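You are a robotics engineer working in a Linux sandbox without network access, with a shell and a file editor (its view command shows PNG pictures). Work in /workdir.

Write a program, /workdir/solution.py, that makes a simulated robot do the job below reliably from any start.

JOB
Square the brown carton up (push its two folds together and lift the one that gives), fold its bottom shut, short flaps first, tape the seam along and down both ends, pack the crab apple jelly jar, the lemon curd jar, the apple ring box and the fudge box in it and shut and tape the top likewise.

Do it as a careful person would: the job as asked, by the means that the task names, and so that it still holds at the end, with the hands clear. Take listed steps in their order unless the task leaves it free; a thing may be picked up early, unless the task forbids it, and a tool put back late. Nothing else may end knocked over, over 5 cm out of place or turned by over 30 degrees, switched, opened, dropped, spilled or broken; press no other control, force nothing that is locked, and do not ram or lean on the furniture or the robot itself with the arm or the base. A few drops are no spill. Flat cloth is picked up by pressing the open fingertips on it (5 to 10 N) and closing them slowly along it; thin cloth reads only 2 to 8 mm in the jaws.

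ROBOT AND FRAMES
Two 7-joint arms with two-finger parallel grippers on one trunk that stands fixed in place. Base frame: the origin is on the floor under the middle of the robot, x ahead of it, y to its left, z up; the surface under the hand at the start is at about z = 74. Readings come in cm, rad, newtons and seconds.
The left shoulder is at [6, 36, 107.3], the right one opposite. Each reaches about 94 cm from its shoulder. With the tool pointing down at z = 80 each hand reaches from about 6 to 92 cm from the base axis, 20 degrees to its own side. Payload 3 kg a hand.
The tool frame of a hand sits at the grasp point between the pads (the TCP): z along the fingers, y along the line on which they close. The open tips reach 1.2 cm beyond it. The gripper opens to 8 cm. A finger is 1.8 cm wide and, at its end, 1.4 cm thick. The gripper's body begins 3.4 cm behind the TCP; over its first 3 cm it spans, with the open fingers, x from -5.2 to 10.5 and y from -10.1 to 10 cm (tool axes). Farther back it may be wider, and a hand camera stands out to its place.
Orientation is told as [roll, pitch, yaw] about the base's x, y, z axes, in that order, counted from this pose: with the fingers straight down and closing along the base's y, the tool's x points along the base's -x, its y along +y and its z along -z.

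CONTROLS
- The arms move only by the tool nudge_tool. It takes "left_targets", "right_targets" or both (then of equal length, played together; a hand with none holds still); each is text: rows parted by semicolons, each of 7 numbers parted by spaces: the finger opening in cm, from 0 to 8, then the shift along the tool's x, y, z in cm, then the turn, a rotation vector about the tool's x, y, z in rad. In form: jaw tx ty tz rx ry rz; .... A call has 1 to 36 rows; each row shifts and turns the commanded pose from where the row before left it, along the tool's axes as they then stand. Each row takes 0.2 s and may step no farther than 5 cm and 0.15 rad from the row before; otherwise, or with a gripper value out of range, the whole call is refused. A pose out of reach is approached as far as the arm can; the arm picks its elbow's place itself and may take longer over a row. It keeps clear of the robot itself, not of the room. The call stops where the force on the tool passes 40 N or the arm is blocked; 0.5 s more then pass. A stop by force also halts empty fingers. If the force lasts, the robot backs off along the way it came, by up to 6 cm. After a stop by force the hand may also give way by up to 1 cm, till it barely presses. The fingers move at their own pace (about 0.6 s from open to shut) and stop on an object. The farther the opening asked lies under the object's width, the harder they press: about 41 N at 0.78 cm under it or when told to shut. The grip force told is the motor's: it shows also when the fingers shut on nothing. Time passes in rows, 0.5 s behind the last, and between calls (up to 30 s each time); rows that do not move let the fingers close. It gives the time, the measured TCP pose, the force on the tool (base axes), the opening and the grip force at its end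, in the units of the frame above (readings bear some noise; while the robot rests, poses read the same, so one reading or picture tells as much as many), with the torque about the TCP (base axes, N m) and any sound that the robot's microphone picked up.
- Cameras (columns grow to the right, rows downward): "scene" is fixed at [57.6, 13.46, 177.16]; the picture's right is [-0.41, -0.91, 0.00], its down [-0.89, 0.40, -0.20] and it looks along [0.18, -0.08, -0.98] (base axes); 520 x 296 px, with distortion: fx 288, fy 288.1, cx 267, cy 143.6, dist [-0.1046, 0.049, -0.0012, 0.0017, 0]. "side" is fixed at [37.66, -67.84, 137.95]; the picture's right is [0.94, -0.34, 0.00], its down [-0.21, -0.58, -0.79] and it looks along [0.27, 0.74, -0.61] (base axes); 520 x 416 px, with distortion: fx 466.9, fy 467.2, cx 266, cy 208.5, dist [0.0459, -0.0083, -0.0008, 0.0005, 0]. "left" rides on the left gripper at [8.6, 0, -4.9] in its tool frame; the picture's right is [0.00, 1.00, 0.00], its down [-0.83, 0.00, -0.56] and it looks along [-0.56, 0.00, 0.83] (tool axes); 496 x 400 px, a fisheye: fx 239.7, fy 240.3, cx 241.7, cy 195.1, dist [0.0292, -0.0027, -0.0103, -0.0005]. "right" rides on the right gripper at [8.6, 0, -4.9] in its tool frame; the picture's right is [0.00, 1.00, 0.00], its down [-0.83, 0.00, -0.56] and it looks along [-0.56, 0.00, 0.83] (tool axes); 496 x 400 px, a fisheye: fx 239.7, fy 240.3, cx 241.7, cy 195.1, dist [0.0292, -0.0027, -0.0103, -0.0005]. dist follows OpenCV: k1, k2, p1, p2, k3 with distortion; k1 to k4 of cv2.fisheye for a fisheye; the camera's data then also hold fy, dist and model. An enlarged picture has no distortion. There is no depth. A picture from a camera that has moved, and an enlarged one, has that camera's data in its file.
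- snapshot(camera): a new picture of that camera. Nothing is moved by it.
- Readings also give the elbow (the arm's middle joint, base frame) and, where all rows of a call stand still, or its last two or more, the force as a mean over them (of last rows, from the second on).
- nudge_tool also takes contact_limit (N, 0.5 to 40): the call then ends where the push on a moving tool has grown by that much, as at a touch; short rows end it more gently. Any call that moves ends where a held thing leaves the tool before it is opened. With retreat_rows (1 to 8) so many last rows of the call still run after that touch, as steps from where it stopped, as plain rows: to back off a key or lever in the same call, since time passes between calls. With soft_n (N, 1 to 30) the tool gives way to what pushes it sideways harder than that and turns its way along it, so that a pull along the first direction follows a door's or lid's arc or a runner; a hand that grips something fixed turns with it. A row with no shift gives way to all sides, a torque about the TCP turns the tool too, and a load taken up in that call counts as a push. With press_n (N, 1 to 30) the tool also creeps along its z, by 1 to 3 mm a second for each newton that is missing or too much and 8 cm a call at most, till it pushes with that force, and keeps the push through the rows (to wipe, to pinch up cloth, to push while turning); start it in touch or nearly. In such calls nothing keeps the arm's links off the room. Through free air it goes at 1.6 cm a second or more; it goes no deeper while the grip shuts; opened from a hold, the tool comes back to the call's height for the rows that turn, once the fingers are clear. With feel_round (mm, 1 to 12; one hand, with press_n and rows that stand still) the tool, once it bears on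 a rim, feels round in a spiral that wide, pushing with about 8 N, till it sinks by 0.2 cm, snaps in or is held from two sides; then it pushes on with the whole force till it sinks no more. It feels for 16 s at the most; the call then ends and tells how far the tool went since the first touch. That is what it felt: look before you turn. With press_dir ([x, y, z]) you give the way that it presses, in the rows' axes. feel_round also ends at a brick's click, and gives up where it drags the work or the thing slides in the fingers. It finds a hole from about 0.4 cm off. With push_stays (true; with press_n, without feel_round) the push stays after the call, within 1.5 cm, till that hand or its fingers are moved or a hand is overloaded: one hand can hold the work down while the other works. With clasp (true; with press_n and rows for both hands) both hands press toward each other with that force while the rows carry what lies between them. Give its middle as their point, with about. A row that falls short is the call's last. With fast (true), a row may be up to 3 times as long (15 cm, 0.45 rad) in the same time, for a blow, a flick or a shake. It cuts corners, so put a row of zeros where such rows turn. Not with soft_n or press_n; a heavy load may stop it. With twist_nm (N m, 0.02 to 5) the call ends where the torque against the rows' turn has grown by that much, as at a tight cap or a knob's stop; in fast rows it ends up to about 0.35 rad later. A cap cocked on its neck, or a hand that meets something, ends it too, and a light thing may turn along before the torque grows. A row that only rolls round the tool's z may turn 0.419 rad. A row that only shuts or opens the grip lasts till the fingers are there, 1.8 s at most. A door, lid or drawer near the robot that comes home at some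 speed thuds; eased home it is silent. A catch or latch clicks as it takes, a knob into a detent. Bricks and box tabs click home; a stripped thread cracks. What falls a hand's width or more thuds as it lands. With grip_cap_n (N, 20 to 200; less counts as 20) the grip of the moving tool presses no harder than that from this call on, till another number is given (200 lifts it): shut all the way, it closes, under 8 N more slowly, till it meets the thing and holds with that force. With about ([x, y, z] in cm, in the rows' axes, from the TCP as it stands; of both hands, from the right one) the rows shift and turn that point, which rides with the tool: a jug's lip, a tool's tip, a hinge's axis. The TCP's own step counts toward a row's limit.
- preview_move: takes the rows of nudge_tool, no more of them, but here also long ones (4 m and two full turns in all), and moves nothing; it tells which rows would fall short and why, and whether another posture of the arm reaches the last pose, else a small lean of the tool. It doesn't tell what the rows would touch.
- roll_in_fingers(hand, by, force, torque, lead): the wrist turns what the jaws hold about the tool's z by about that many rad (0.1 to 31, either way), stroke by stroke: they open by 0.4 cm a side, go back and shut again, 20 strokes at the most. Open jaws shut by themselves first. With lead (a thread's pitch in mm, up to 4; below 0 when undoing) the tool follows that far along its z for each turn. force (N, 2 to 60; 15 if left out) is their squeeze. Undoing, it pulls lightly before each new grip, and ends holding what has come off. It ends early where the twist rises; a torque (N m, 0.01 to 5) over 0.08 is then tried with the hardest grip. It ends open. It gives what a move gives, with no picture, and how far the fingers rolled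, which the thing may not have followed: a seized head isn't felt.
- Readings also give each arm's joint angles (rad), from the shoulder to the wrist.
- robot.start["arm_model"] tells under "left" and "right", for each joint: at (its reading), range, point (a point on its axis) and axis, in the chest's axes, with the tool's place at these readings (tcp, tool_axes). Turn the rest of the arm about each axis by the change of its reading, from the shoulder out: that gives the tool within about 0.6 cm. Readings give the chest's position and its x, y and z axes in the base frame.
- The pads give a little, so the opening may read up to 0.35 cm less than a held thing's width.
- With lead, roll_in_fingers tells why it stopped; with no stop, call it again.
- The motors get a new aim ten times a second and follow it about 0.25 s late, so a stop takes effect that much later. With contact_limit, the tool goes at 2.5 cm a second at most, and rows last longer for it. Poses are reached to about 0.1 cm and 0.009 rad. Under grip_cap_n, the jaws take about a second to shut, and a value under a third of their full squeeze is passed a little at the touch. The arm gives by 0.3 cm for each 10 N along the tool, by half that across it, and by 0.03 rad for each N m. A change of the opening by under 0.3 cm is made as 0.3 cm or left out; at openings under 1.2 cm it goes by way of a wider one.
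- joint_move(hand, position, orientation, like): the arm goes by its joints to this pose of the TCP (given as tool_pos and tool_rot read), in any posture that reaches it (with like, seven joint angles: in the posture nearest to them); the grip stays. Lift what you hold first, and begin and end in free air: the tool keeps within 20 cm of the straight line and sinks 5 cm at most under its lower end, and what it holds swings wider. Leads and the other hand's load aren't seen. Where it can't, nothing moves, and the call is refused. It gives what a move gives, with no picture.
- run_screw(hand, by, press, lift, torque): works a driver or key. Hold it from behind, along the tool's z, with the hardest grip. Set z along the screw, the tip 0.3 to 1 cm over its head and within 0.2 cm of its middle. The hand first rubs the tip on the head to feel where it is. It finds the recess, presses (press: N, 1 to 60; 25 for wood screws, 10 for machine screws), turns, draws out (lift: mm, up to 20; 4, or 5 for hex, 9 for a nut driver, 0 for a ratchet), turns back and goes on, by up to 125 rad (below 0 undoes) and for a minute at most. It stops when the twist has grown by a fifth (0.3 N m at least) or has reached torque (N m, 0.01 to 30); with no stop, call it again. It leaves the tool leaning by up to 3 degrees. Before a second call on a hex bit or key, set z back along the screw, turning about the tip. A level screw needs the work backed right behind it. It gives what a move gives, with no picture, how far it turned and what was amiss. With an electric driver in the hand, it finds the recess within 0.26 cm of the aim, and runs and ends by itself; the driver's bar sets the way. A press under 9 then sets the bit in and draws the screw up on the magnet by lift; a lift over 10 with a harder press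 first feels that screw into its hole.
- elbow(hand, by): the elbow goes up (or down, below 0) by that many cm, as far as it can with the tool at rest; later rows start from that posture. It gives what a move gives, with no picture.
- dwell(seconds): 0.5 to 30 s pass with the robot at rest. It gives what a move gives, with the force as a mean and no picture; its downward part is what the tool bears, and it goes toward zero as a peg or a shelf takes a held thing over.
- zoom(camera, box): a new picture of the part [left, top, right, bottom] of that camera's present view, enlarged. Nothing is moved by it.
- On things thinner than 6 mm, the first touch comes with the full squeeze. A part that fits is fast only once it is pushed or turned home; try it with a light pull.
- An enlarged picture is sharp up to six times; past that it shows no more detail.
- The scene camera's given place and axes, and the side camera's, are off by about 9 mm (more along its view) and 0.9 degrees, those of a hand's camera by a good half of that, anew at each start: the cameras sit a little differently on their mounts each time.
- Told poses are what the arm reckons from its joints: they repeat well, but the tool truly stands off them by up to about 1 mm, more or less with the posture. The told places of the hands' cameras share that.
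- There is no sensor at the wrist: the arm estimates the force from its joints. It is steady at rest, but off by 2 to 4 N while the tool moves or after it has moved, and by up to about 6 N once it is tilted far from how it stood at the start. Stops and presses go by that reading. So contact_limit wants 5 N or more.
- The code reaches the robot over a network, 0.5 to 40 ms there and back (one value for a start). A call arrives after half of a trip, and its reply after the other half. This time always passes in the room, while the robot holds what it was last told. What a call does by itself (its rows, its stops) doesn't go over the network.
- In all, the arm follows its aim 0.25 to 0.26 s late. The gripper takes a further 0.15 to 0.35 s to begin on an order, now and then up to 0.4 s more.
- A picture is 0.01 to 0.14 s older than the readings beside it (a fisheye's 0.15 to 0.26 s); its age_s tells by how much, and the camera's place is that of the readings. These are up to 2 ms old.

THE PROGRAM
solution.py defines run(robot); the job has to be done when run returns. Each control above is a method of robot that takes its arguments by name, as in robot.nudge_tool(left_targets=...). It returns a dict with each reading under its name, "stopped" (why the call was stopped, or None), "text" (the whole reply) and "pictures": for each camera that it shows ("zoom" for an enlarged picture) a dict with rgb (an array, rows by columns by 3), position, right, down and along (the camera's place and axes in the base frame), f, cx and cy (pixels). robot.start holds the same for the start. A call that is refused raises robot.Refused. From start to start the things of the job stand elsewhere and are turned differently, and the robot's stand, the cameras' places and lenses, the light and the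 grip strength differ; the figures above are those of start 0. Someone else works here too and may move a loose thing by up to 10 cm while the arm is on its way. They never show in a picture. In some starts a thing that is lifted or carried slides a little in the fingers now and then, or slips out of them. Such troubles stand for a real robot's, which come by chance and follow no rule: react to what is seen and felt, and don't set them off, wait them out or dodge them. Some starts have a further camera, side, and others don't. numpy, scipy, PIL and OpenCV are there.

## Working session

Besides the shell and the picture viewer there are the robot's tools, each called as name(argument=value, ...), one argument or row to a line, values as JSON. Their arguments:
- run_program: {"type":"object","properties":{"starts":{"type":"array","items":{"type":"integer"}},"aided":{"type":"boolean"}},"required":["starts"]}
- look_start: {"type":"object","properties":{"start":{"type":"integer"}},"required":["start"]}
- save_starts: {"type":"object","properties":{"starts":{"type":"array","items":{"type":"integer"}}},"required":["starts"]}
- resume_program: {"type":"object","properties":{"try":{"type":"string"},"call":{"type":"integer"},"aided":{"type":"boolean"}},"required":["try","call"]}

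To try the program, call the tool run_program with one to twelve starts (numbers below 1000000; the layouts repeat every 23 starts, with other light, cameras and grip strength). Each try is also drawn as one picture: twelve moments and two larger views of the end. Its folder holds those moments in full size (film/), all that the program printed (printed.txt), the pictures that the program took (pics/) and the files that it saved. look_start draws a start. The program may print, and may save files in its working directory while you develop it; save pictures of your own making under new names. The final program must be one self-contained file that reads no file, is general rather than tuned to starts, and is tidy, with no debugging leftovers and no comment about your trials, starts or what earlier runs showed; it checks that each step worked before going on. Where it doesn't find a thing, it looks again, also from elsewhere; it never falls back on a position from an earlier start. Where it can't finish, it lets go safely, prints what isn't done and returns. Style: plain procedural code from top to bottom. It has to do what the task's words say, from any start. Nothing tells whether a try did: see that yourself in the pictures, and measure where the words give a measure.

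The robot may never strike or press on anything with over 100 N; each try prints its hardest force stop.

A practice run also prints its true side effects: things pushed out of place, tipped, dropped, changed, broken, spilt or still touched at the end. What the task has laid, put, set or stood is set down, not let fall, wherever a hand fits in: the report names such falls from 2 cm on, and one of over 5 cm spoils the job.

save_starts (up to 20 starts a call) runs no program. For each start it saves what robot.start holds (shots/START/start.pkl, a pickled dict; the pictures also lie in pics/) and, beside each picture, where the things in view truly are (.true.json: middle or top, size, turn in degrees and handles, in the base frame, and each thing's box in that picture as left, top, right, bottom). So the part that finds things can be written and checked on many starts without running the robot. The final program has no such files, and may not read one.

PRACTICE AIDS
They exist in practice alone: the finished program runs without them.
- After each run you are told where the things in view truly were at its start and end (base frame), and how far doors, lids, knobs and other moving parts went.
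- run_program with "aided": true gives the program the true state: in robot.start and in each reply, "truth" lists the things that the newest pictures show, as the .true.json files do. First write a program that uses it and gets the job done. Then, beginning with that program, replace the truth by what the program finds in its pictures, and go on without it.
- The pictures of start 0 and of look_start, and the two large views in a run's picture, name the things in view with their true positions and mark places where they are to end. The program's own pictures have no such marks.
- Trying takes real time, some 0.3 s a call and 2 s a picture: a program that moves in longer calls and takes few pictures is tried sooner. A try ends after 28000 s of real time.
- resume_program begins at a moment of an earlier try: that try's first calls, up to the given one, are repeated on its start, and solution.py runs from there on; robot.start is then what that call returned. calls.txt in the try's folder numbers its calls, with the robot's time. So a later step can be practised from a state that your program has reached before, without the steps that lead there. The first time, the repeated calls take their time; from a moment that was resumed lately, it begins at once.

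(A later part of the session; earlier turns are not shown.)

```bash
cd /workdir && cat src/a_motion.py
```

```text
import math
import warnings

import cv2
import numpy as np
from scipy.ndimage import binary_fill_holes
from scipy.spatial import ConvexHull
from scipy.spatial.transform import Rotation as Rot

warnings.filterwarnings('ignore', message='Gimbal lock')

# Lengths are in cm and angles in degrees. A pose is (position, 3 x 3 matrix of the tool's axes).
HANDS = ('left', 'right')
SIDE = {'left': 1, 'right': -1}
UP = np.array([0.0, 0.0, 1.0])
DOWN = np.diag([-1.0, 1.0, -1.0])
TABLE = 74.0
TIP = 1.2                   # how far the fingertips reach beyond the TCP
FINGER = 0.88               # half of a finger's width

# The carton. Its place is (x, y, yaw of its length); its flaps are counted from upright, inward.
LONG, SHORT, WALL, FLAP, CARD = 21.0, 15.0, 9.6, 7.5, 0.35
STEP, SLOT = 0.4, 0.3       # the short flaps are hinged so much lower; all flaps are so much narrower at each side
FLAT = 2.0                  # how far it gapes when flat
LYING, ON_FLAPS, ON_BASE = 0.0, 17.05, 9.8      # how it stands: the height of its upper hinges, if it has any

# The tape gun, in its own frame: x from the handle to the roller, y toward the roll, z up as it lies on the table.
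GUN = 'tape gun'
HANDLE = 2.2                # its handle's thickness
GUN_AXIS = 2.9              # height of its middle plane as it lies
ROLL_AT, ROLLER_AT, ROLLER = np.array([13.1, 2.6, 0.0]), np.array([23.55, -3.35, 0.0]), 1.2
GRIP_AT = np.array([5.0, 0.0, 0.35])
GUN_TILT = 30.0             # so tilted, the hand's body rests on the handle and the gun cannot droop

# The goods, each with its spot in the carton (along, across, floor) and the hand's turn and lean there.
GOODS = {
    'fudge box': dict(size=(7.0, 4.5, 4.0), colour='purple', hand='right', spot=(0.3, 1.0, 0.4), turn=-90, lean=15),
    'apple ring box': dict(size=(7.5, 4.0, 6.0), colour='green', hand='left', spot=(5.9, -1.0, 0.75), turn=-90, lean=0),
    'crab apple jelly jar': dict(size=(5.0, 5.0, 6.2), colour='red', hand='left', spot=(-5.5, -3.3, 0.75), turn=-90, lean=0),
    'lemon curd jar': dict(size=(5.0, 5.0, 6.2), colour='yellow', hand='right', spot=(-5.5, 3.3, 0.75), turn=90, lean=0),
}

S = {}                      # the robot, its newest readings, what it was last told and what it has found


class Failed(Exception):
    """A step did not work."""


# ---------------------------------------------------------------- geometry

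def unit(v):
    v = np.asarray(v, float)
    return v / np.linalg.norm(v)


def sin(deg):
    return np.sin(np.radians(deg))


def cos(deg):
    return np.cos(np.radians(deg))


def rot(axis, deg):
    return Rot.from_rotvec(unit(axis) * math.radians(deg)).as_matrix()


def wrap(deg, period=360):
    return (deg + period / 2) % period - period / 2


def heading(deg):
    return np.array([cos(deg), sin(deg), 0.0])


def bearing(v):
    return math.degrees(math.atan2(v[1], v[0]))


def down(yaw):
    return rot(UP, yaw) @ DOWN


def frame(z, y):
    z = unit(z)
    y = unit(np.asarray(y, float) - z * (np.asarray(y, float) @ z))
    return np.column_stack([np.cross(y, z), y, z])


def at(place, a, b, z):
    """The point a along and b across a place (x, y, yaw), z above the table."""
    return np.array([place[0], place[1], TABLE + z]) + a * heading(place[2]) + b * heading(place[2] + 90)


def shoulder(hand):
    return np.array([6.0, 36.0 * SIDE[hand], 107.3])


# ---------------------------------------------------------------- moving the arms

def call(control, **arguments):
    try:
        S['now'] = getattr(S['robot'], control)(**arguments)
    except S['robot'].Refused as refusal:
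        raise Failed('the robot refused: %s' % refusal)
    S['heard'] += ' '.join(line for line in S['now']['text'].split('\n') if 'heard' in line)
    return S['now']


def pose(hand):
    now = S['now']
    return np.array(now[hand + '_tool_pos'], float), Rot.from_euler('xyz', now[hand + '_tool_rot']).as_matrix() @ DOWN


def force(hand):
    return np.array(S['now'][hand + '_contact_force'], float)


def gap(hand):
    return S['now'][hand + '_finger_gap']


def holds(hand):
    return S['jaw'][hand] == 0 and gap(hand) > 1.5


def wait(seconds):
    call('dwell', seconds=seconds)


def setup(robot):
    S.update(robot=robot, heard='', at={}, put_back={})
    wait(0.5)
    S['cmd'] = {h: pose(h) for h in HANDS}
    S['jaw'] = {h: 8.0 for h in HANDS}


def rows(hand, poses):
    p0, r0 = S['cmd'][hand]
    out = []
    for p, r in poses:
        out.append('%.2f %.4f %.4f %.4f %.5f %.5f %.5f' % (
            S['jaw'][hand], *(r0.T @ (p - p0)), *Rot.from_matrix(r0.T @ r).as_rotvec()))
        p0, r0 = p, r
    return '; '.join(out)


def follow(paths, step=4.0, turn=0.14, jaw=None, **options):
    """Play the hands' paths (equally long lists of poses) together, in rows of at most step cm and turn rad."""
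    for hand in paths:
        if jaw is not None:
            S['jaw'][hand] = jaw
    dense = {h: [] for h in paths}
    last = {h: S['cmd'][h] for h in paths}
    for goals in zip(*paths.values()):
        goal = dict(zip(paths, goals))
        spin = {h: Rot.from_matrix(last[h][1].T @ goal[h][1]).as_rotvec() for h in paths}
        n = math.ceil(max(max(np.linalg.norm(goal[h][0] - last[h][0]) / step, np.linalg.norm(spin[h]) / turn, 0.5)
                          for h in paths) - 1e-6)
        for h in paths:
            dense[h] += [(last[h][0] + (goal[h][0] - last[h][0]) * k / n,
                          last[h][1] @ Rot.from_rotvec(spin[h] * k / n).as_matrix()) for k in range(1, n + 1)]
        last = goal
    for i in range(0, len(dense[hand]), 36):
        part = {h: dense[h][i:i + 36] for h in paths}
        reply = call('nudge_tool', **{h + '_targets': rows(h, part[h]) for h in paths}, **options)
        short = [line for line in reply['text'].split('\n') if 'short' in line]
        for h in paths:
            off = np.linalg.norm(pose(h)[0] - part[h][-1][0]) > 2.0
            S['cmd'][h] = pose(h) if reply['stopped'] or short or off or 'press_n' in options else part[h][-1]
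        if reply['stopped'] and 'contact_limit' in options:
            break
        if reply['stopped'] or short:
            raise Failed('a move did not finish: %s' % (reply['stopped'] or short[0]))
    return reply


def go(hand, *poses, **options):
    return follow({hand: poses or [S['cmd'][hand]]}, **options)


def approach(paths, step=1.0):
    """Play paths on which the hands should meet nothing, and stop at once if they do."""
    if follow(paths, step=step, contact_limit=12)['stopped']:
        raise Failed('a hand met something on its way')


def both(poses, values, **options):
    """Move both hands through poses(side, value) for each of the values."""
    return follow({h: [poses(SIDE[h], v) for v in values] for h in HANDS}, **options)


def shifted(hand, by):
    p, r = S['cmd'][hand]
    return p + by, r


def lean_and_yaw(hand, p, r):
    """Split an orientation into a lean and the yaw by which the wrist gets there."""
    axis = np.cross(-UP, r[:, 2])
    lean = axis / (np.linalg.norm(axis) + 1e-12) * math.acos(np.clip(-r[2, 2], -1, 1))
    yaw = bearing(-(Rot.from_rotvec(-lean).as_matrix() @ r)[:, 0])
    middle = bearing(p - shoulder(hand)) - 57 * SIDE[hand]
    return lean, middle + wrap(yaw - middle)


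def arc(hand, goal, n=8):
    """A straight path to a pose on which the wrist turns the way that it has room for."""
    start = S['cmd'][hand]
    (lean0, yaw0), (lean1, yaw1) = lean_and_yaw(hand, *start), lean_and_yaw(hand, *goal)
    return [(start[0] + (goal[0] - start[0]) * t,
             Rot.from_rotvec(lean0 + (lean1 - lean0) * t).as_matrix() @ down(yaw0 + (yaw1 - yaw0) * t))
            for t in np.arange(1, n + 1) / n]


def within_reach(hand, p, r):
    """The pose, drawn toward the shoulder by as much as the arm is too short for it."""
    out = p - 20.7 * r[:, 2] - shoulder(hand)
    wrist = math.hypot(out @ r[:, 2], np.linalg.norm(np.cross(out, r[:, 2])) - 8.5)
    return p - max(0.0, wrist - 70.5) * 1.1 * heading(bearing(out)), r


def travel(goals, height, **options):
    """Take the hands up to a height over the table, across, and down to their goals."""
    def high(p, r):
        return np.array([p[0], p[1], max(p[2], TABLE + height)]), r

    n = math.ceil(max(abs(lean_and_yaw(h, *g)[1] - lean_and_yaw(h, *S['cmd'][h])[1]) for h, g in goals.items()) / 48 + 0.01)
    paths = {}
    for hand, goal in goals.items():
        start = S['cmd'][hand]
        S['cmd'][hand] = high(*start)
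        paths[hand] = [within_reach(hand, *via) for via in [high(*start)] + arc(hand, high(*goal), n)] + [goal]
        S['cmd'][hand] = start
    return follow(paths, **options)


def press(hand, newtons):
    """Push down with a force that stays until this hand moves again."""
    p, r = S['cmd'][hand]
    go(hand, *[(p, r)] * 10, press_n=newtons, press_dir=(r.T @ -UP).tolist(), push_stays=True)


def rest(*hands, swing=1.2):
    """Take hands out of the way. With more swing an arm keeps its elbow out from here on, which leaves room for the other."""
    goals = {h: (np.array([56.0, 30.0 * SIDE[h], TABLE + 32]), down(-30 * SIDE[h])) for h in hands or HANDS}
    travel(goals, 30)
    for hand, (p, r) in goals.items():
        if abs(S['now'][hand + '_joint angles'][2] - swing) > 0.25:
            call('joint_move', hand=hand, position=p.tolist(), orientation=Rot.from_matrix(r @ DOWN).as_euler('xyz').tolist(),
                 like=[0.07 - swing, -0.15, swing, 2.2, 0.15 * swing, 1.05, -0.5])
            S['cmd'][hand] = pose(hand)


def back_off():
    """Lift both hands off whatever they bear on. A hand that carries something keeps it."""
    for hand in HANDS:
        try:
            p, r = S['cmd'][hand] = pose(hand)
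            if not holds(hand):
                go(hand, jaw=min(8.0, gap(hand) + 2))
                p = p - 2.5 * r[:, 2]
            go(hand, (p, r), within_reach(hand, p + UP * np.clip(TABLE + 30 - p[2], 3, 14), r), step=1.5)
        except Failed as trouble:
            print('The %s hand is not clear: %s' % (hand, trouble))


def attempt(action, *arguments):
    """Tell whether an action ran to its end; if not, the hands back off."""
    try:
        action(*arguments)
    except Failed as trouble:
        print('Trouble: %s' % trouble)
        back_off()
        return False
    return True


def tries(failure, count=3):
    yield from range(count)
    raise Failed(failure)
```

```bash
cd /workdir && cat src/b_vision.py src/b2_find.py
```

```text
# ---------------------------------------------------------------- pictures

FOCAL, CENTRE, SIZE = 280.0, np.array([400.0, 190.0]), (800, 350)
SIGHT = 13.0                # a view is aimed so far above its camera's axis, which keeps the fingers out of it
CAMERA_AT, CAMERA_TILT = np.array([8.6, 0.0, -4.9]), 34.0
PIXELS = np.dstack([*((np.mgrid[:SIZE[1], :SIZE[0]][::-1] - CENTRE[:, None, None]) / FOCAL), np.ones(SIZE[::-1])])
RIM = 0.12                  # the card's edges show so much farther out than its folds
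MOUNT = {hand: np.zeros(6) for hand in HANDS}       # by how much each camera is off its told place and axes


def make_view(hand, picture):
    """A hand camera's picture without its distortion, with its hues measured against the table's."""
    tilt = rot([1, 0, 0], SIGHT)
    ray = PIXELS @ tilt.T
    spread = np.hypot(ray[..., 0], ray[..., 1]) + 1e-9
    angle = np.arctan2(spread, ray[..., 2])
    scale = angle * np.polyval([*picture['dist'][::-1], 1], angle ** 2) / spread
    rgb = cv2.remap(picture['rgb'].astype(np.float32), np.float32(ray[..., 0] * scale * picture['f'] + picture['cx']),
                    np.float32(ray[..., 1] * scale * picture['fy'] + picture['cy']), cv2.INTER_CUBIC)
    rgb = cv2.GaussianBlur(np.maximum(rgb, 0), (0, 0), 0.7)
    view = dict(hand=hand, rgb=rgb, eye=np.array(picture['position']),
                axes=tilt.T @ np.array([picture['right'], picture['down'], picture['along']]))
    level = np.log(cv2.GaussianBlur(rgb, (0, 0), 1.0) + 6)
    hue = level[..., [0, 2]] - level[..., [1]]
    x, y = on_plane(view, 0)
    green = (x > 58) & (x < 90) & (abs(y) < 55) & (hue.max(axis=2) < -0.05)
    if green.sum() > 3000:
        S['green', hand] = np.median(hue[green], axis=0)
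    view['red'], view['blue'] = np.moveaxis(hue - S['green', hand], 2, 0)
    view['light'] = rgb.max(axis=2)
    return view


def camera(view, mount=None):
    mount = MOUNT[view['hand']] if mount is None else mount
    return view['eye'] + mount[:3] @ view['axes'], Rot.from_rotvec(np.radians(mount[3:])).as_matrix() @ view['axes']


def project(view, points, mount=None):
    eye, axes = camera(view, mount)
    seen = (points - eye) @ axes.T
    return seen[..., :2] / np.maximum(seen[..., 2:], 0.5) * FOCAL + CENTRE


def on_plane(view, height):
    """For each pixel, the x and y that it shows at a height over the table."""
    eye, axes = camera(view)
    ray = PIXELS @ axes
    return np.moveaxis(eye[:2] + ray[..., :2] * (TABLE + height - eye[2]) / np.minimum(ray[..., 2:], -1e-3), 2, 0)


def sample(image, pixels):
    pixels = np.float32(pixels)
    return cv2.remap(np.float32(image), pixels[..., 0], pixels[..., 1], cv2.INTER_LINEAR)


# ---------------------------------------------------------------- models: lists of prisms, each as its two end faces

def block(origin, axes, *spans):
    (x0, x1), (y0, y1), (z0, z1) = spans
    return origin + np.array([[[x0, y0, z], [x1, y0, z], [x1, y1, z], [x0, y1, z]] for z in (z0, z1)]) @ np.array(axes)


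def drum(origin, axes, centre, radius, span):
    ring = np.arange(0, 360, 18)
    return origin + np.array([np.column_stack([centre[0] + radius * cos(ring), centre[1] + radius * sin(ring), ring * 0 + z])
                              for z in span]) @ np.array(axes)


def footing(place):
    return at(place, 0, 0, 0), (heading(place[2]), heading(place[2] + 90), UP)


def carton_walls(origin, along, across, axis, flaps, under):
    """The walls round an axis, with the flaps at the axis' end and at its start folded in by their angles."""
    corners = [origin + a * LONG / 2 * along + b * SHORT / 2 * across for a, b in ((1, -1), (1, 1), (-1, 1), (-1, -1), (1, -1))]
    solids, thick = [], (-CARD / 2, CARD / 2)
    for k, angle in enumerate(flaps):
        run = unit(corners[k + 1] - corners[k])
        out = np.cross(run, axis)
        middle = (corners[k] + corners[k + 1] + CARD * out) / 2
        half, high = (LONG / 2 + RIM, WALL / 2) if k % 2 else (SHORT / 2 + RIM, WALL / 2 - STEP)
        solids.append(block(middle, (run, out, axis), (-half, half), thick, (-high, high)))
        for end, fold in ((axis, angle), (-axis, under)):
            solids.append(block(middle + high * end, (run, out * cos(fold) + end * sin(fold), end * cos(fold) - out * sin(fold)),
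                                (SLOT - half, half - SLOT), thick, (0, FLAP + 2 * RIM)))
    return solids


def lying_carton(q):
    """The carton on a long wall: the place of its middle and the angle by which it is opened."""
    along = heading(q[2])
    across = UP * sin(q[3]) - along * cos(q[3])
    return carton_walls(at(q, 0, 0, CARD + SHORT / 2 * sin(q[3])), along, across, np.cross(along, UP), [0] * 4, 0)


def upright_carton(q, hinge):
    """The carton on its open or its shut flaps: its place, its skew and the angles of its upper flaps."""
    origin = at(q, 0, 0, hinge + RIM - WALL / 2)
    return carton_walls(origin, heading(q[2]), heading(q[2] + 90 + q[3]), UP, q[4:], 0 if hinge == ON_FLAPS else 90)


def good_model(q, size):
    if size[0] == size[1]:
        return [drum(*footing(q), (0, 0), size[0] / 2, (0, size[2]))]
    return [block(*footing(q), (-size[0] / 2, size[0] / 2), (-size[1] / 2, size[1] / 2), (0, size[2]))]


def gun_model(origin, axes):
    return [block(origin, axes, (-6, 7), (-1.1, 1.1), (-1.5, 1.5)), drum(origin, axes, ROLL_AT, 5.5, (-2.4, 2.4)),
            drum(origin, axes, ROLL_AT, 3.8, (-2.4, 2.5)), drum(origin, axes, ROLLER_AT, ROLLER, (-2.5, 2.5))]


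def lying_gun(q):
    return gun_model(at(q, 0, 0, GUN_AXIS), footing(q)[1])


# ---------------------------------------------------------------- fitting models to views

def silhouette(view, solids, shrink=1):
    mask = np.zeros((SIZE[1] // shrink, SIZE[0] // shrink), np.uint8)
    for solid in solids:
        pixels = np.clip((project(view, solid.reshape(-1, 3)) + 0.5) / shrink - 0.5, -2000, 2000)
        cv2.fillConvexPoly(mask, cv2.convexHull(np.int32(pixels * 8)), 1, shift=3)
    return mask > 0


def cover(views, scores, model, q, steps):
    """Change the model's numbers in ever finer steps until its silhouettes cover the most score."""
    scores = [cv2.resize(np.float32(score), (SIZE[0] // 2, SIZE[1] // 2), interpolation=cv2.INTER_AREA) for score in scores]

    def worth(numbers):
        solids = model(numbers)
        return sum(score[silhouette(view, solids, 2)].sum() for view, score in zip(views, scores))

    q = np.array(q, float)
    best = worth(q)
    for scale in (1, 0.5, 0.25, 0.12):
        for _ in range(8):
            before = best
            for change in np.vstack([np.diag(steps), -np.diag(steps)]) * scale:
                if change.any() and (value := worth(q + change)) > best:
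                    q, best = q + change, value
            if best == before:
                break
    return q, best


def visible(view, points, solids):
    """Which of the points lie in the view with none of the solids before them."""
    eye, pixels = camera(view)[0], project(view, points)
    seen = np.all((pixels > 12) & (pixels < np.array(SIZE) - 12), axis=1)
    for solid in solids:
        planes = ConvexHull(solid.reshape(-1, 3)).equations
        rate = (points - eye) @ planes[:, :3].T
        reach = -(planes[:, :3] @ eye + planes[:, 3] + 0.01) / np.where(abs(rate) < 1e-9, 1e-9, rate)
        seen &= np.where(rate < 0, reach, 0).max(axis=1) > np.where(rate >= 0, reach, 1).min(axis=1).clip(None, 1)
    return seen


def edge_points(view, solids):
    """Points on the edges that the view shows, as the two corners that they lie between and their share of the way."""
    corners = np.vstack([solid.reshape(-1, 3) for solid in solids])
    pairs, first = [], 0
    for solid in solids:
        n = solid.shape[1]
        pairs += [(first + face + k, first + face + (k + 1) % n) for face in (0, n) for k in range(n)]
        pairs += [(first + k, first + n + k) for k in range(n) if n == 4]
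        first += 2 * n
    pairs = np.array(pairs)
    counts = np.rint(np.linalg.norm(corners[pairs[:, 0]] - corners[pairs[:, 1]], axis=1) / 0.8).astype(int)
    share = np.concatenate([(np.arange(n) + 0.5) / max(n, 1) for n in counts])[:, None]
    start, end = np.repeat(pairs, counts, axis=0).T
    seen = visible(view, corners[start] * (1 - share) + corners[end] * share, solids)
    return start[seen], end[seen], share[seen]


def square_to(runs):
    return runs[:, ::-1] * [1, -1] / (np.linalg.norm(runs, axis=1, keepdims=True) + 1e-9)


def edge_offsets(view, pixels, normals, sigma):
    """How far along its normal each point lies from the picture's edges nearby, and how sure that is."""
    offsets = np.arange(-math.ceil(2.5 * sigma) - 2, math.ceil(2.5 * sigma) + 3)
    line = pixels[:, None] + offsets[None, :, None] * normals[:, None]
    beside = 1.5 * normals[:, None, ::-1] * [1, -1]
    level = np.log(sum(sample(view['rgb'], line + k * beside) for k in (-1, 0, 1)) / 3 + 20)
    slope = level[:, 2:] - level[:, :-2]
    mean = slope.mean(axis=2)
    strength = np.sqrt(mean ** 2 + 3 * ((slope - mean[..., None]) ** 2).sum(axis=2))
    before, here, after = strength[:, :-2], strength[:, 1:-1], strength[:, 2:]
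    where = offsets[2:-2] + np.clip((before - after) / np.minimum(before - 2 * here + after, -1e-6) / 2, -0.5, 0.5)
    weight = ((here > before) & (here >= after)) * np.minimum(here / 0.25, 1) ** 2 * np.exp(-where ** 2 / (2 * sigma ** 2))
    total = weight.sum(axis=1)
    return (weight * where).sum(axis=1) / (total + 1e-9), total / (total + 0.15)


def fit_edges(views, model, q, doubt, sigmas=(4, 3, 2, 2, 1.4, 1.4, 1, 1), mount=None):
    """Move the model's edges onto those in the views; doubt tells how far each number may be off. Gives the share of edges found too."""
    q, start_q, doubt = np.array(q, float), np.array(q, float), np.array(doubt, float)
    for sigma in sigmas:
        variants = [q] + list(q + 0.01 * np.diag(doubt))
        corners = [np.vstack([solid.reshape(-1, 3) for solid in model(v)]) for v in variants]
        normal_matrix, right_side, found = np.eye(len(q)), (start_q - q) / doubt, []
        for view in views:
            start, end, share = edge_points(view, model(q))
            if not len(start):
                continue
            pixels = np.array([project(view, c[start] * (1 - share) + c[end] * share, mount and mount(view, v))
                               for c, v in zip(corners, variants)])
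            run = project(view, corners[0][start] * (0.99 - share) + corners[0][end] * (share + 0.01), mount and mount(view, q)) - pixels[0]
            normals = square_to(run)
            offset, sure = edge_offsets(view, pixels[0], normals, sigma)
            effect = ((pixels[1:] - pixels[0]) * normals).sum(axis=2) / 0.01
            normal_matrix += effect * sure @ effect.T / (3 * sigma) ** 2
            right_side += effect * sure @ offset / (3 * sigma) ** 2
            found.append(sure)
        q += np.linalg.solve(normal_matrix, right_side) * doubt
    return q, np.concatenate(found).mean() if found else 0.0


# ---------------------------------------------------------------- finding things

GRID = np.dstack([*np.mgrid[40:101, -80:81], np.full((61, 161), TABLE)])      # the table's plane, cm by cm


def view_pose(eye, target):
    sight = np.asarray(target, float) - eye
    r = frame(sight, np.cross(UP, sight)) @ rot([0, 1, 0], CAMERA_TILT - SIGHT)
    return eye - r @ CAMERA_AT, r


def look(*hands):
    wait(0.5)
    for hand in HANDS:
        if np.linalg.norm(pose(hand)[0] - S['cmd'][hand][0]) > 0.15 and S['jaw'][hand] > 0:
            S['cmd'][hand] = pose(hand)
    return [make_view(h, S['robot'].snapshot(camera=h)['pictures'][h]) for h in hands or HANDS]


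def look_round(higher):
    """Views of the whole table, from three places for each hand."""
    views = []
    for eye, target in (((52, 32, 40), (72, 30, 0)), ((66, 28, 32), (71, -2, 0)), ((82, 27, 30), (69, 0, 0))):
        eye, target = np.add(eye, [-higher, higher / 2, TABLE + higher]), np.add(target, [0, higher, TABLE])
        travel({h: within_reach(h, *view_pose(eye * [1, SIDE[h], 1], target * [1, SIDE[h], 1])) for h in HANDS}, 28, jaw=8)
        views += look()
    return views


def coloured(view, colour):
    red, blue = view['red'], view['blue']
    return (view['light'] > 14) & {
        'table': lambda: (red > -0.12) & (red < 0.07 + 0.3 * blue) & (abs(blue) < 0.24),
        'brown': lambda: (red > 0.2) & (red < 0.7) & (blue < -0.02) & (red > 0.15 - 0.3 * blue),
        'orange': lambda: (red > 0.55) & (red < 1.05) & (blue < -0.6) & (red > 0.3 - 0.25 * blue),
        'red': lambda: (red > 0.6) & (blue > 0.6 - 0.75 * red) & (blue > -0.6) & (blue < 0.35),
        'yellow': lambda: (red > 0.05) & (red < 0.2 - 0.25 * blue) & (blue < -0.5),
        'green': lambda: (red < -0.08) & (red < -0.19 - 0.3 * blue) & (blue < -0.15),
        'purple': lambda: (red > 0.2) & (blue > 0.38) & (blue > 0.6 * red),
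    }[colour]()


def over_table(view, height=0):
    x, y = on_plane(view, height)
    near, right, left = S['table']
    return (x > near) & (x < near + 42) & (y > right) & (y < left)


def on_grid(views, masks, height):
    """For each point of the grid, the share of the views seeing it in which it lies in the mask."""
    hits, seen = 0, 0
    for view, mask in zip(views, masks):
        pixels = project(view, GRID + height * UP)
        hits = hits + sample(cv2.blur(np.float32(mask), (3, 3)), pixels)
        seen = seen + sample(view['light'] > 3, pixels)
    return hits / np.maximum(seen, 1)


def densest(views, masks, height, radius):
    density = cv2.GaussianBlur(on_grid(views, masks, height), (0, 0), radius / 2)
    return GRID[np.unravel_index(density.argmax(), density.shape)][:2]


def find_table(views):
    """The table's near edge and its ends, and how far each point of the grid is from anything but bare table."""
    bare = np.uint8(on_grid(views, [coloured(v, 'table') for v in views], 0) > 0.45)
    _, labels, stats, _ = cv2.connectedComponentsWithStats(cv2.morphologyEx(bare, cv2.MORPH_OPEN, np.ones((3, 3))))
    top = np.isin(labels, [k for k, area in enumerate(stats[:, 4]) if k and area > 400])
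    if not top.any():
        raise Failed('the table is not to be seen')
    x, y = np.where(top, GRID[..., 0], 999), np.where(top, GRID[..., 1], np.nan)[22:45]
    S['table'] = np.percentile(x.min(axis=0)[top.any(axis=0)], 35), np.median(np.nanmin(y, axis=1)), np.median(np.nanmax(y, axis=1))
    S['room'] = cv2.distanceTransform(np.pad(np.uint8(top), 1), cv2.DIST_L2, 5)[1:-1, 1:-1]


def best_cover(views, scores, model, starts, steps):
    return max((cover(views, scores, model, q, steps) for q in starts), key=lambda result: result[1])[0]


def share_of(views, masks, solids):
    inside = [silhouette(view, solids) for view in views]
    return sum((mask & area).sum() for mask, area in zip(masks, inside)) / max(sum(area.sum() for area in inside), 400)


def find_gun(views):
    orange = [coloured(v, 'orange') & over_table(v, 5) for v in views]
    own = [coloured(v, 'red') | mask for v, mask in zip(views, orange)]
    scores = [np.where(mask, 1.0, -1.0) for mask in own]
    roll = densest(views, orange, 5, 8)
    place = best_cover(views, scores, lambda q: lying_gun([*(q[:2] - (rot(UP, q[2]) @ ROLL_AT)[:2]), q[2]]),
                       [[*roll, yaw] for yaw in range(-60, 61, 20)], [1, 1, 5])
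    place[:2] -= (rot(UP, place[2]) @ ROLL_AT)[:2]
    place, _ = fit_edges(views, lying_gun, place, [0.5, 0.5, 2])
    return place if share_of(views, own, lying_gun(place)[:1]) > 0.7 and share_of(views, own, lying_gun(place)[1:2]) > 0.7 else None


def own_colour(name, view):
    """Where a view shows a good's colour, with its lettering and pattern filled in."""
    return binary_fill_holes(cv2.morphologyEx(np.uint8(coloured(view, GOODS[name]['colour'])), cv2.MORPH_CLOSE, np.ones((5, 5))))


def find_good(name, views):
    size = GOODS[name]['size']
    own = [own_colour(name, v) & over_table(v, 3) for v in views]
    if GOODS[name]['colour'] == 'red':
        own = [mask & (cv2.dilate(np.uint8(silhouette(v, lying_gun(S['at'][GUN]))), np.ones((13, 13))) == 0) for v, mask in zip(views, own)]
    bare = [coloured(v, 'table') & ~mask for v, mask in zip(views, own)]
    scores = [np.where(mask, 1.0, np.where(table | coloured(v, 'brown'), -1.0, 0.2)) for v, mask, table in zip(views, own, bare)]
    middle = densest(views, own, size[2] * 0.6, 4)
    turn = 0 if size[0] == size[1] else 12

    def model(q):
        return good_model(q, size)

    place = best_cover(views, scores, model, [[*middle, yaw] for yaw in range(0, 180, 45 if turn else 180)], [1, 1, turn])
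    place, _ = fit_edges(views, model, place, [0.3, 0.3, 4], sigmas=(3, 2, 2, 1.4))
    return place if share_of(views, own, model(place)) > 0.3 and share_of(views, bare, model(place)) < 0.15 else None


def locate(name, views):
    """Find the gun or a good in the views, or else by looking round the table."""
    for higher in tries('the %s is not to be found' % name, 4):
        if higher:
            views = look_round(3 * higher)
        place = find_gun(views) if name == GUN else find_good(name, views)
        if place is not None:
            S['at'][name] = place
            return place


def is_packed(name, views, q):
    length, width, height = GOODS[name]['size']
    inside = block(*footing(q), (-LONG / 2, LONG / 2), (-SHORT / 2, SHORT / 2), (height, height + 0.5))
    return share_of(views, [own_colour(name, v) for v in views], [inside]) * LONG * SHORT > 0.35 * length * width


def carton_scores(views):
    scores = []
    for view in views:
        card = coloured(view, 'brown') | coloured(view, 'orange')
        scores.append(np.where(card, over_table(view), np.where(coloured(view, 'table'), -1.0, -0.3)))
    return scores


def calibrate(views):
    """Find the flat carton and, from how it looks from all sides, how each camera sits on its hand."""
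    def model(q):
        return lying_carton([*q[:3], FLAT])

    def mount(view, q):
        return q[3:9] if view['hand'] == 'left' else q[9:]

    middle = densest(views, [coloured(v, 'brown') & over_table(v) for v in views], 1, 16)
    place = best_cover(views, carton_scores(views), model, [[*middle, yaw] for yaw in (60, 90, 120)], [2, 2, 6])
    q, found = fit_edges(views, model, [*place, *np.zeros(12)], [1, 1, 2] + [0.4] * 12, (7, 6, 5, 4, 3, 3, 2, 2, 1.4, 1.4, 1, 1), mount)
    MOUNT.update(left=q[3:9], right=q[9:])
    return np.array([*q[:3], FLAT]), found + agreement(views, model(q)) - 1


def flap_angle(views, scores, q, hinge, k):
    """Try one flap at all angles and give that at which its rim lies on edges and its face on card."""
    angles = np.arange(-96, 91, 3)
    others = [solid for n, solid in enumerate(upright_carton(q, hinge)) if n != 3 * k + 1]
    flaps = np.array([upright_carton([*q[:4 + k], angle, *q[5 + k:]], hinge)[3 * k + 1] for angle in angles])
    root, tip = (flaps[:, :, :2] + flaps[:, :, :1:-1]).transpose(1, 2, 0, 3) / 2
    share = np.linspace(0.15, 0.9, 10)[:, None, None]
    rim, ahead = (np.concatenate([a + (b - a) * t for a, b in ((root[0], tip[0]), (root[1], tip[1]), tip)]).reshape(-1, 3)
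                  for t in (share, share + 0.01))
    worth = np.zeros(len(angles))
    for view, score in zip(views, scores):
        pixels = project(view, rim)
        sure = edge_offsets(view, pixels, square_to(project(view, ahead) - pixels), 1.6)[1]
        worth += (visible(view, rim, others) * (sure - 0.4)).reshape(-1, len(angles)).sum(axis=0)
        left = np.where(silhouette(view, others, 2), 0, score[::2, ::2])
        worth += [left[silhouette(view, [flap], 2)].sum() / 100 for flap in flaps]
    return angles[(worth - 2.0 * (abs(angles - q[4 + k]) > 12)).argmax()]


def agreement(views, solids):
    """How well a model of the carton fits: the share of it that shows card, less the card on the table that it leaves out."""
    inside = [silhouette(view, solids) for view in views]
    halo = [cv2.dilate(np.uint8(area), np.ones((41, 41))) > area for area in inside]
    scores = carton_scores(views)
    wrong = sum((area & (score == -1)).sum() + (ring & (score == 1)).sum() for area, ring, score in zip(inside, halo, scores))
    return 1 - wrong / max(sum(area.sum() for area in inside), 1)


def find_carton(views, guess, hinge):
    """Fit the carton from a guess on. Gives its numbers and how well they fit."""
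    def model(q):
        return upright_carton(q, hinge) if hinge else lying_carton(q)

    scores = carton_scores(views)
    steps, doubt = ([2, 2, 6, 0, 0, 0, 0, 0], [0.5, 0.5, 2, 2, 5, 5, 5, 5]) if hinge else ([2, 2, 6, 10], [0.5, 0.5, 2, 3])
    q = guess
    for _ in range(3):
        q, found = fit_edges(views, model, cover(views, scores, model, q, steps)[0], doubt)
        scanned = q.copy()
        for k in (1, 3, 0, 2) if hinge else ():
            scanned[4 + k] = flap_angle(views, scores, scanned, hinge, k)
        if abs(scanned - q).max() < 8:
            break
        q = scanned
    return q, found + agreement(views, model(q)) - 1


def tape_cover(views, q, hinge):
    """For spots up one end, along the seam and down the other, whether a view shows tape there and not beside it."""
    spots = [(a, CARD, UP) for a in np.arange(-9.5, 10)]
    spots += [(side * (LONG / 2 + CARD), -z, side * heading(q[2])) for side in (1, -1) for z in (1, 2, 3, 4)]
    taped = []
    for a, z, normal in spots:
        points = np.array([at(q, a, b, hinge + z) for b in (-1.2, -0.8, 0.8, 1.2, -5, -4.5, 4.5, 5)])
        blues = [sample(v['blue'], project(v, points)[None])[0] for v in views if unit(camera(v)[0] - points[0]) @ normal > 0.2]
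        taped.append(max((np.median(blue[4:]) - max(blue[:2].mean(), blue[2:4].mean()) for blue in blues), default=0))
    return np.array(taped)
```

```bash
cd /workdir && sed -n 1,330p src/c_steps.py
```

```text
# ---------------------------------------------------------------- looking at the carton

def eyes(place, top):
    """Both cameras on a carton, so that between them they see both ends and both sides."""
    target, height = at(place, 0, 0, top / 2), 26 + 0.6 * top
    return {h: within_reach(h, *view_pose(at(place, 0, 0, height) + away, target))
            for h, away in (('left', 28 * heading(np.interp(place[2], [45, 80], [72, 88]))), ('right', 26 * heading(-126)))}


def see(*guesses):
    """Look at the carton. Each guess is its numbers and how it stands; the one that fits best is given, fitted."""
    for higher in tries('the carton is not to be made out'):
        if higher:
            views = look_round(3 * higher)
            middle = densest(views, [coloured(v, 'brown') & over_table(v, 6) for v in views], 6, 16)
            fits = [(*find_carton(views, [*middle, q[2] + turn, *q[3:]], hinge), hinge) for q, hinge in guesses for turn in (0, -45, 45)]
            q, _, hinge = max(fits, key=lambda fit: fit[1])
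            guesses = [(q, hinge), *guesses]
        top = max(hinge + FLAP * cos(min(np.abs(q[4:]))) if hinge else 1 + SHORT * sin(q[3]) for q, hinge in guesses)
        travel(eyes(guesses[0][0], top), top + 7)
        S['views'] = look()
        q, merit, hinge = max(((*find_carton(S['views'], *guess), guess[1]) for guess in guesses), key=lambda fit: fit[1])
        if merit > 0.33:
            return q, hinge


def see_again(hinge, *guesses):
    return see(*[(guess, hinge) for guess in guesses])[0]


def with_flaps(q, shorts=None, longs=None):
    q = np.array([*q, 0, 0, 0, 0, 0][:8], float)
    if shorts is not None:
        q[[4, 6]] = shorts
    if longs is not None:
        q[[5, 7]] = longs
    return q


def near(place, goal, distance, turn):
    return math.dist(place[:2], goal[:2]) < distance and abs(place[2] - goal[2]) < turn


def station(name):
    """Where the carton is worked on: within reach of both arms and well on the table."""
    return np.array([np.clip(S['table'][0] + 9.5, 67.5, 69), *{'flat': (-19, 90), 'roll': (-11, 90), 'work': (-1, 40)}[name]])


# ---------------------------------------------------------------- the goods

def survey():
    """Find the table and all that is on it. Gives the flat carton."""
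    for higher in tries('the flat carton is not to be found'):
        views = look_round(3 * higher)
        find_table(views)
        flat, merit = calibrate(views)
        if merit > 0.3:
            find_table(views)
            for name in (GUN, *GOODS):
                locate(name, views)
            return flat


def grasp_pose(name, lean):
    """The hand on a good's top edge, tilted where it is far off and turned so that the fingers miss its neighbours."""
    good, where = GOODS[name], S['at'][name]
    hand, (length, width, height) = good['hand'], good['size']
    out = (at(where, 0, 0, 0) - shoulder(hand))[:2]
    tilt = math.degrees(math.asin(np.clip((np.linalg.norm(out) - 77) / 21, 0, 0.6)))
    others = [good_model(S['at'][other], GOODS[other]['size'])[0] for other in GOODS if other != name]
    outlines = [np.float32(solid[0, :, :2]) for solid in others + lying_gun(S['at'][GUN])]

    def merit(yaw):
        tips = [at([*where[:2], yaw], 0, side * (width / 2 + 2), 0)[:2] for side in (1, -1)]
        room = min(-cv2.pointPolygonTest(outline, tuple(tip), True) for outline in outlines for tip in tips)
        return min(room, 3.0) - abs(yaw - bearing(out) + (0 if tilt else 15 * SIDE[hand])) / 100

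    turns = [wrap(where[2] - bearing(out), 180)] if length > width else range(-90, 91, 10)
    yaw = max((bearing(out) + turn for turn in turns), key=merit)
    return at(where, 0, 0, height - 0.7), rot(heading(bearing(out) - 90), tilt) @ down(yaw) @ rot([0, 1, 0], lean)


def pick(name, lean):
    """Look at a good from close by and take it. Gives the lean of the hand at which it hangs upright."""
    hand, width = GOODS[name]['hand'], GOODS[name]['size'][1]
    for _ in tries('the %s is not where it was seen' % name, 5):
        p, r = grasp_pose(name, lean)
        travel({hand: (p - 8 * r[:, 2], r)}, 21, jaw=min(8.0, width + 2.5))
        locate(name, look(hand))
        p, r = grasp_pose(name, lean)
        if math.dist(p - 8 * r[:, 2], pose(hand)[0]) < 2.5:
            break
    go(hand, (p - 4 * r[:, 2], r))
    approach({hand: [(p, r)]})
    go(hand, jaw=0, grip_cap_n=20)
    if abs(gap(hand) - width) > 0.6:
        go(hand, jaw=8)
        raise Failed('the %s is not between the fingers' % name)
    S['put_back'][hand] = p, r
    go(hand, (p + 3 * UP, r), step=1.5)
    log('picked ' + name)
    return math.degrees(math.atan2(r[2, 0], -r[2, 2]))


def carry(name, place, floor, lean, height):
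    """Pick a good up and set it down at a place, coming over at a height."""
    hand, (_, width, tall) = GOODS[name]['hand'], GOODS[name]['size']
    lean = pick(name, lean)

    def above(z):
        return at(place, 0, 0, floor + tall - 0.7 + z), down(place[2]) @ rot([0, 1, 0], lean)

    travel({hand: above(height)}, floor + tall + height, step=3)
    approach({hand: [above(3.0)]}, step=1.5)
    go(hand, above(0.1), step=0.5, contact_limit=14)
    log('put %s %s %s' % (name, S['now']['stopped'], np.round(pose(hand)[0] - above(0)[0], 2)))
    if not holds(hand) or pose(hand)[0][2] > above(2.0)[0][2]:
        raise Failed('the %s did not come down where it should' % name)
    go(hand, jaw=width + 1.0)
    go(hand, above(4), above(height + 2), step=2)
    S['at'][name] = np.array(place)


def put_back(hand):
    """Set what a hand holds down where it was taken from."""
    if holds(hand):
        p, r = S['put_back'][hand]
        travel({hand: (p + 8 * UP, r)}, max(24.0, pose(hand)[0][2] - TABLE))
        go(hand, (p + 2.5 * UP, r), step=1.5)
        go(hand, (p, r), step=0.4, contact_limit=10)
        go(hand, jaw=min(8.0, gap(hand) + 3.5))
        go(hand, (p + 14 * UP, r))


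def parking_room(name, flat, parked):
    """For each point of the grid, by how much a good standing there keeps clear of the work and within its hand's reach."""
    def corners(place, half_length, half_width, shift=0.0):
        return [at(place, shift + a * half_length, b * half_width, 0)[:2] for a in (1, -1) for b in (1, -1)]

    zones = [corners(flat, 19, 13) + corners(station('flat'), 19, 13), corners(station('roll'), 33, 12), corners(S['at'][GUN], 6, 10.5, 2)]
    zones += [corners(S['at'][other], 6.5, 6.5) for other in parked]
    free = np.ones(GRID.shape[:2], np.uint8)
    for zone in zones:
        cv2.fillConvexPoly(free, cv2.convexHull(np.int32(np.rint(zone - GRID[0, 0, :2])[:, ::-1])), 0)
    reach = np.linalg.norm((GRID - shoulder(GOODS[name]['hand']))[..., :2], axis=2)
    return np.minimum(cv2.distanceTransform(free, cv2.DIST_L2, 5) - 4.5, 76 - reach)


def clear_table(flat):
    """Move those goods aside that stand where the carton or the hands will be."""
    parked = []
    for name in sorted(GOODS, key=lambda n: S['at'][n][0]):
        hand, room = GOODS[name]['hand'], parking_room(name, flat, parked)
        way = np.linalg.norm(GRID[..., :2] - S['at'][name][:2], axis=2)
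        if room.flat[way.argmin()] < 0:
            merit = np.minimum(np.minimum(room, S['room'] - 6), 1.5) - way / 100 - 9 * (GRID[..., 1] * SIDE[hand] < 0)
            spot = [*GRID.reshape(-1, 3)[merit.argmax(), :2], 0.0]
            print('park', name, np.array(spot), merit.max().round(1))
            for _ in tries('the %s cannot be moved out of the way' % name, 5):
                if attempt(carry, name, spot, 0, 0, 8):
                    break
                put_back(hand)
        parked.append(name)


def pack(name, q):
    good = GOODS[name]
    hand, (a, b, floor) = good['hand'], good['spot']
    for _ in tries('the %s does not get into the carton' % name, 5):
        rest()
        spot = [*at(q, a, b, 0)[:2], q[2] + good['turn']]
        if not attempt(carry, name, spot, floor, good['lean'], 16):
            put_back(hand)
        travel({hand: (at(spot, 0, 0, 25), down(spot[2]))}, 25)
        views = look(hand)
        q = see_again(ON_BASE, q)
        if is_packed(name, views, q):
            return q


# ---------------------------------------------------------------- squaring and moving the carton

def drag(place, goal, top, half):
    """Slide the shut or flat carton to another place with the fingertips of both hands on its top."""
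    def hands(side, q):
        lean = 20 if side < 0 and half < 12 else 0
        r = rot(heading(q[2] + 90), -lean) @ down(q[2] + 90 + side * 90)
        return at(q[:3], side * half, 0, top + FINGER * sin(lean) + q[3]) - TIP * r[:, 2], r

    place = place[:3]
    travel({h: hands(SIDE[h], [*place, 2.0]) for h in HANDS}, top + 12, jaw=7)
    both(hands, [[*place, 0.3], [*place, -0.25]], step=0.6)
    log('pressing')
    both(hands, [[*(place + (goal - place) * t), -0.25] for t in np.linspace(0, 1, 9)], step=1.2, turn=0.06)
    both(hands, [[*goal, 1.0], [*goal, 6.0]], step=2)


def carry_by_flap(place, goal, hinge):
    """Slide the open carton to another place by one of its upright long flaps."""
    def hold(q, z):
        return at(q, 0, -SHORT / 2 - CARD / 2, hinge + FLAP + z), down(q[2])

    place = place[:3]
    rest()
    travel({'right': hold(place, 3)}, hinge + FLAP + 5, jaw=4)
    approach({'right': [hold(place, -1.5)]})
    go('right', jaw=0, grip_cap_n=20)
    go('right', *[hold(place + (goal - place) * t, -1.3) for t in np.linspace(0, 1, 7)], step=1.0, turn=0.06)
    go('right', hold(goal, -1.5))
    go('right', jaw=4)
    go('right', hold(goal, 5))


def open_up(q):
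    """The left fingers stop the fold that stays down; the right ones push the other fold in and carry it up and over."""
    along = heading(q[2])
    low_fold = at(q, LONG / 2 + SHORT / 2 * cos(q[3]), 0, 0)

    def stop(angle, push, lift=0.0):
        lean = np.interp(angle, [30, 65], [0, 20])
        z = 0.3 + 2 * FINGER * sin(lean)
        heights, behind = np.array([z, z + 5.5 * cos(lean) + 4.32 * sin(lean)]), np.array([0, 4.32 * cos(lean) - 5.5 * sin(lean)])
        wall = min(0, *(((heights - CARD) * cos(angle) - CARD) / sin(angle) - behind)) if angle > 45 else 0
        r = rot(np.cross(along, UP), -lean) @ down(q[2] - 180)
        return low_fold - (wall + push) * along + (z + lift) * UP - r @ [-FINGER, 0, TIP], r

    def lift_fold(angle, push, bear=0.0, lift=0.0):
        wall = UP * sin(angle) - along * cos(angle)
        fold = low_fold + 0.37 * UP - LONG * along + SHORT * wall
        r = down(q[2])
        return fold + push * unit(low_fold + CARD * UP - fold) - bear * wall + lift * UP - r @ [-FINGER, 0, TIP], r

    def hands(side, angle):
        push = np.interp(angle, [8, 20, 34], [1.5, 0.7, 0.2])
        return stop(angle, push) if side > 0 else lift_fold(angle, push, np.interp(angle, [30, 70, 80, 92], [0, 0.2, 0.2, 0.55]))

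    start = q[3]
    travel({'left': stop(start, -1.5, 1.2), 'right': lift_fold(start, -1.5, lift=1.5)}, 10 + SHORT * sin(start), jaw=6)
    follow({'left': [stop(start, -1.5), hands(1, start)], 'right': [lift_fold(start, -1.5), hands(-1, start)]}, step=0.3)
    log('preloaded')
    both(hands, [*np.arange(start + 2, 91, 2), 92], step=1.0)
    log('opened')
    go('left', shifted('left', 2 * along), step=0.5)
    go('left', shifted('left', along + 8 * UP), shifted('left', 14 * along + 20 * UP))
    go('right', *[lift_fold(angle, 0.2, 0.5) for angle in range(94, 135, 2)], step=1.0)
    log('over')
    wait(4)
    go('right', *[lift_fold(angle, 0.2, np.interp(angle, [90, 120], [0, 0.4])) for angle in range(132, 89, -2)], step=1.0)
    go('right', shifted('right', 2 * UP), step=0.5)
    go('right', shifted('right', 5 * UP))


def square_up(q):
    q = see_again(LYING, q)
    for _ in tries('the carton does not open', 5):
        if q[3] < 20 and not near(q, station('flat'), 3, 6):
            attempt(drag, q, station('flat'), 0.95, 14)
            q = see_again(LYING, [*station('flat'), FLAT], q)
        else:
            attempt(open_up, q)
            q = see_again(LYING, [*at(q, SHORT / 2 * cos(q[3]), 0, 0)[:2], q[2], 88], q)
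            if abs(q[3] - 90) < 9:
                return q


def clasp_pose(place, side, height, roll, apart):
    """Fingertips toward an end wall; the hand is rolled about the carton's length and its wrist is kept off the table."""
    along, lean = heading(place[2]), -12 * cos(roll)
    r = rot(along, roll) @ frame(-side * along, np.cross(-side * along, UP)) @ rot([0, 1, 0], lean)
    return at(place, side * (LONG / 2 + CARD + apart + FINGER * abs(sin(lean))), 0, height) - TIP * r[:, 2], r


def roll_over(place, goal, first, last, start, end):
    """Clasp the end walls at a height, roll the hands from first to last, and set the carton down with the clasp at the end height."""
    def hands(side, q):
        return clasp_pose(q[0], side, *q[1:])

    place, free, squeeze = place[:3], 19.0, -0.7
    rest(swing=0.1)
    travel({h: hands(SIDE[h], (place, free, -90, 4)) for h in HANDS}, 30, jaw=5)
    both(hands, [(place, free, roll, 4) for roll in np.linspace(-90, first, 4)])
    approach({h: [hands(SIDE[h], (place, start + 1, first, 3)), hands(SIDE[h], (place, start, first, 1))] for h in HANDS})
    both(hands, [(place, start, first, squeeze)], step=0.4)
    log('clasped')
    if (force('left') - force('right')) @ heading(place[2]) < 12:
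        raise Failed('the carton is not between the hands')
    both(hands, [(place, 16.5, first, squeeze)], step=1.5)
    both(hands, [(place + (goal - place) * t, 16.5, first + (last - first) * t, squeeze) for t in np.linspace(0, 1, 37)[1:]], turn=0.1)
    log('rolled')
    both(hands, [(goal, end + 1, last, squeeze)], step=1.5)
    both(hands, [(goal, end, last, squeeze), (goal, end, last, 0.6)], step=0.35)
    both(hands, [(goal, end + 0.5, last, 3), (goal, free, last, 4)] + [(goal, free, roll, 4) for roll in np.linspace(last, -90, 5)])


def bring_to_work(q, hinge):
    for _ in tries('the carton cannot be moved to where it is worked on'):
        attempt(carry_by_flap, q, station('work'), hinge)
        q = see_again(hinge, [*station('work'), *q[3:]], q)
        if near(q, station('work'), 2, 7):
            return q


def stand_up(q):
    """Stand the carton on its top flaps, so that its bottom is up."""
    for _ in tries('the carton cannot be stood up'):
        attempt(roll_over, q, station('roll') + [2, 0, 0], -30, 60, 10.0, ON_FLAPS - WALL / 2)
        q, hinge = see((with_flaps(station('roll')), ON_FLAPS), (q, LYING))
        if hinge == ON_FLAPS:
            return bring_to_work(q, hinge)


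def turn_over(q):
    for _ in tries('the carton cannot be turned over', 5):
        if not near(q, station('roll'), 3, 10):
            attempt(drag, q, station('roll'), ON_FLAPS + 0.45, 9)
            q = see_again(ON_FLAPS, [*station('roll'), *q[3:]], q)
        else:
            attempt(roll_over, q, station('roll'), -160, 20, 10.2, 7.3)
            q, hinge = see((with_flaps(station('roll')), ON_BASE), (q, ON_FLAPS))
            if hinge == ON_BASE:
                return bring_to_work(q, hinge)


# ---------------------------------------------------------------- the flaps

def short_flap_pose(place, hinge, side, angle, radius, off=0.0):
    """The outside of one open finger on a short flap, so far from its hinge; the hand stays between the long flaps."""
    end = [*place[:2], place[2] + 90 - side * 90]
    r = rot(heading(end[2]), -25) @ down(end[2] + 95 + side * 5)
    a = LONG / 2 - radius * sin(angle) + (CARD + off) * cos(angle)
```

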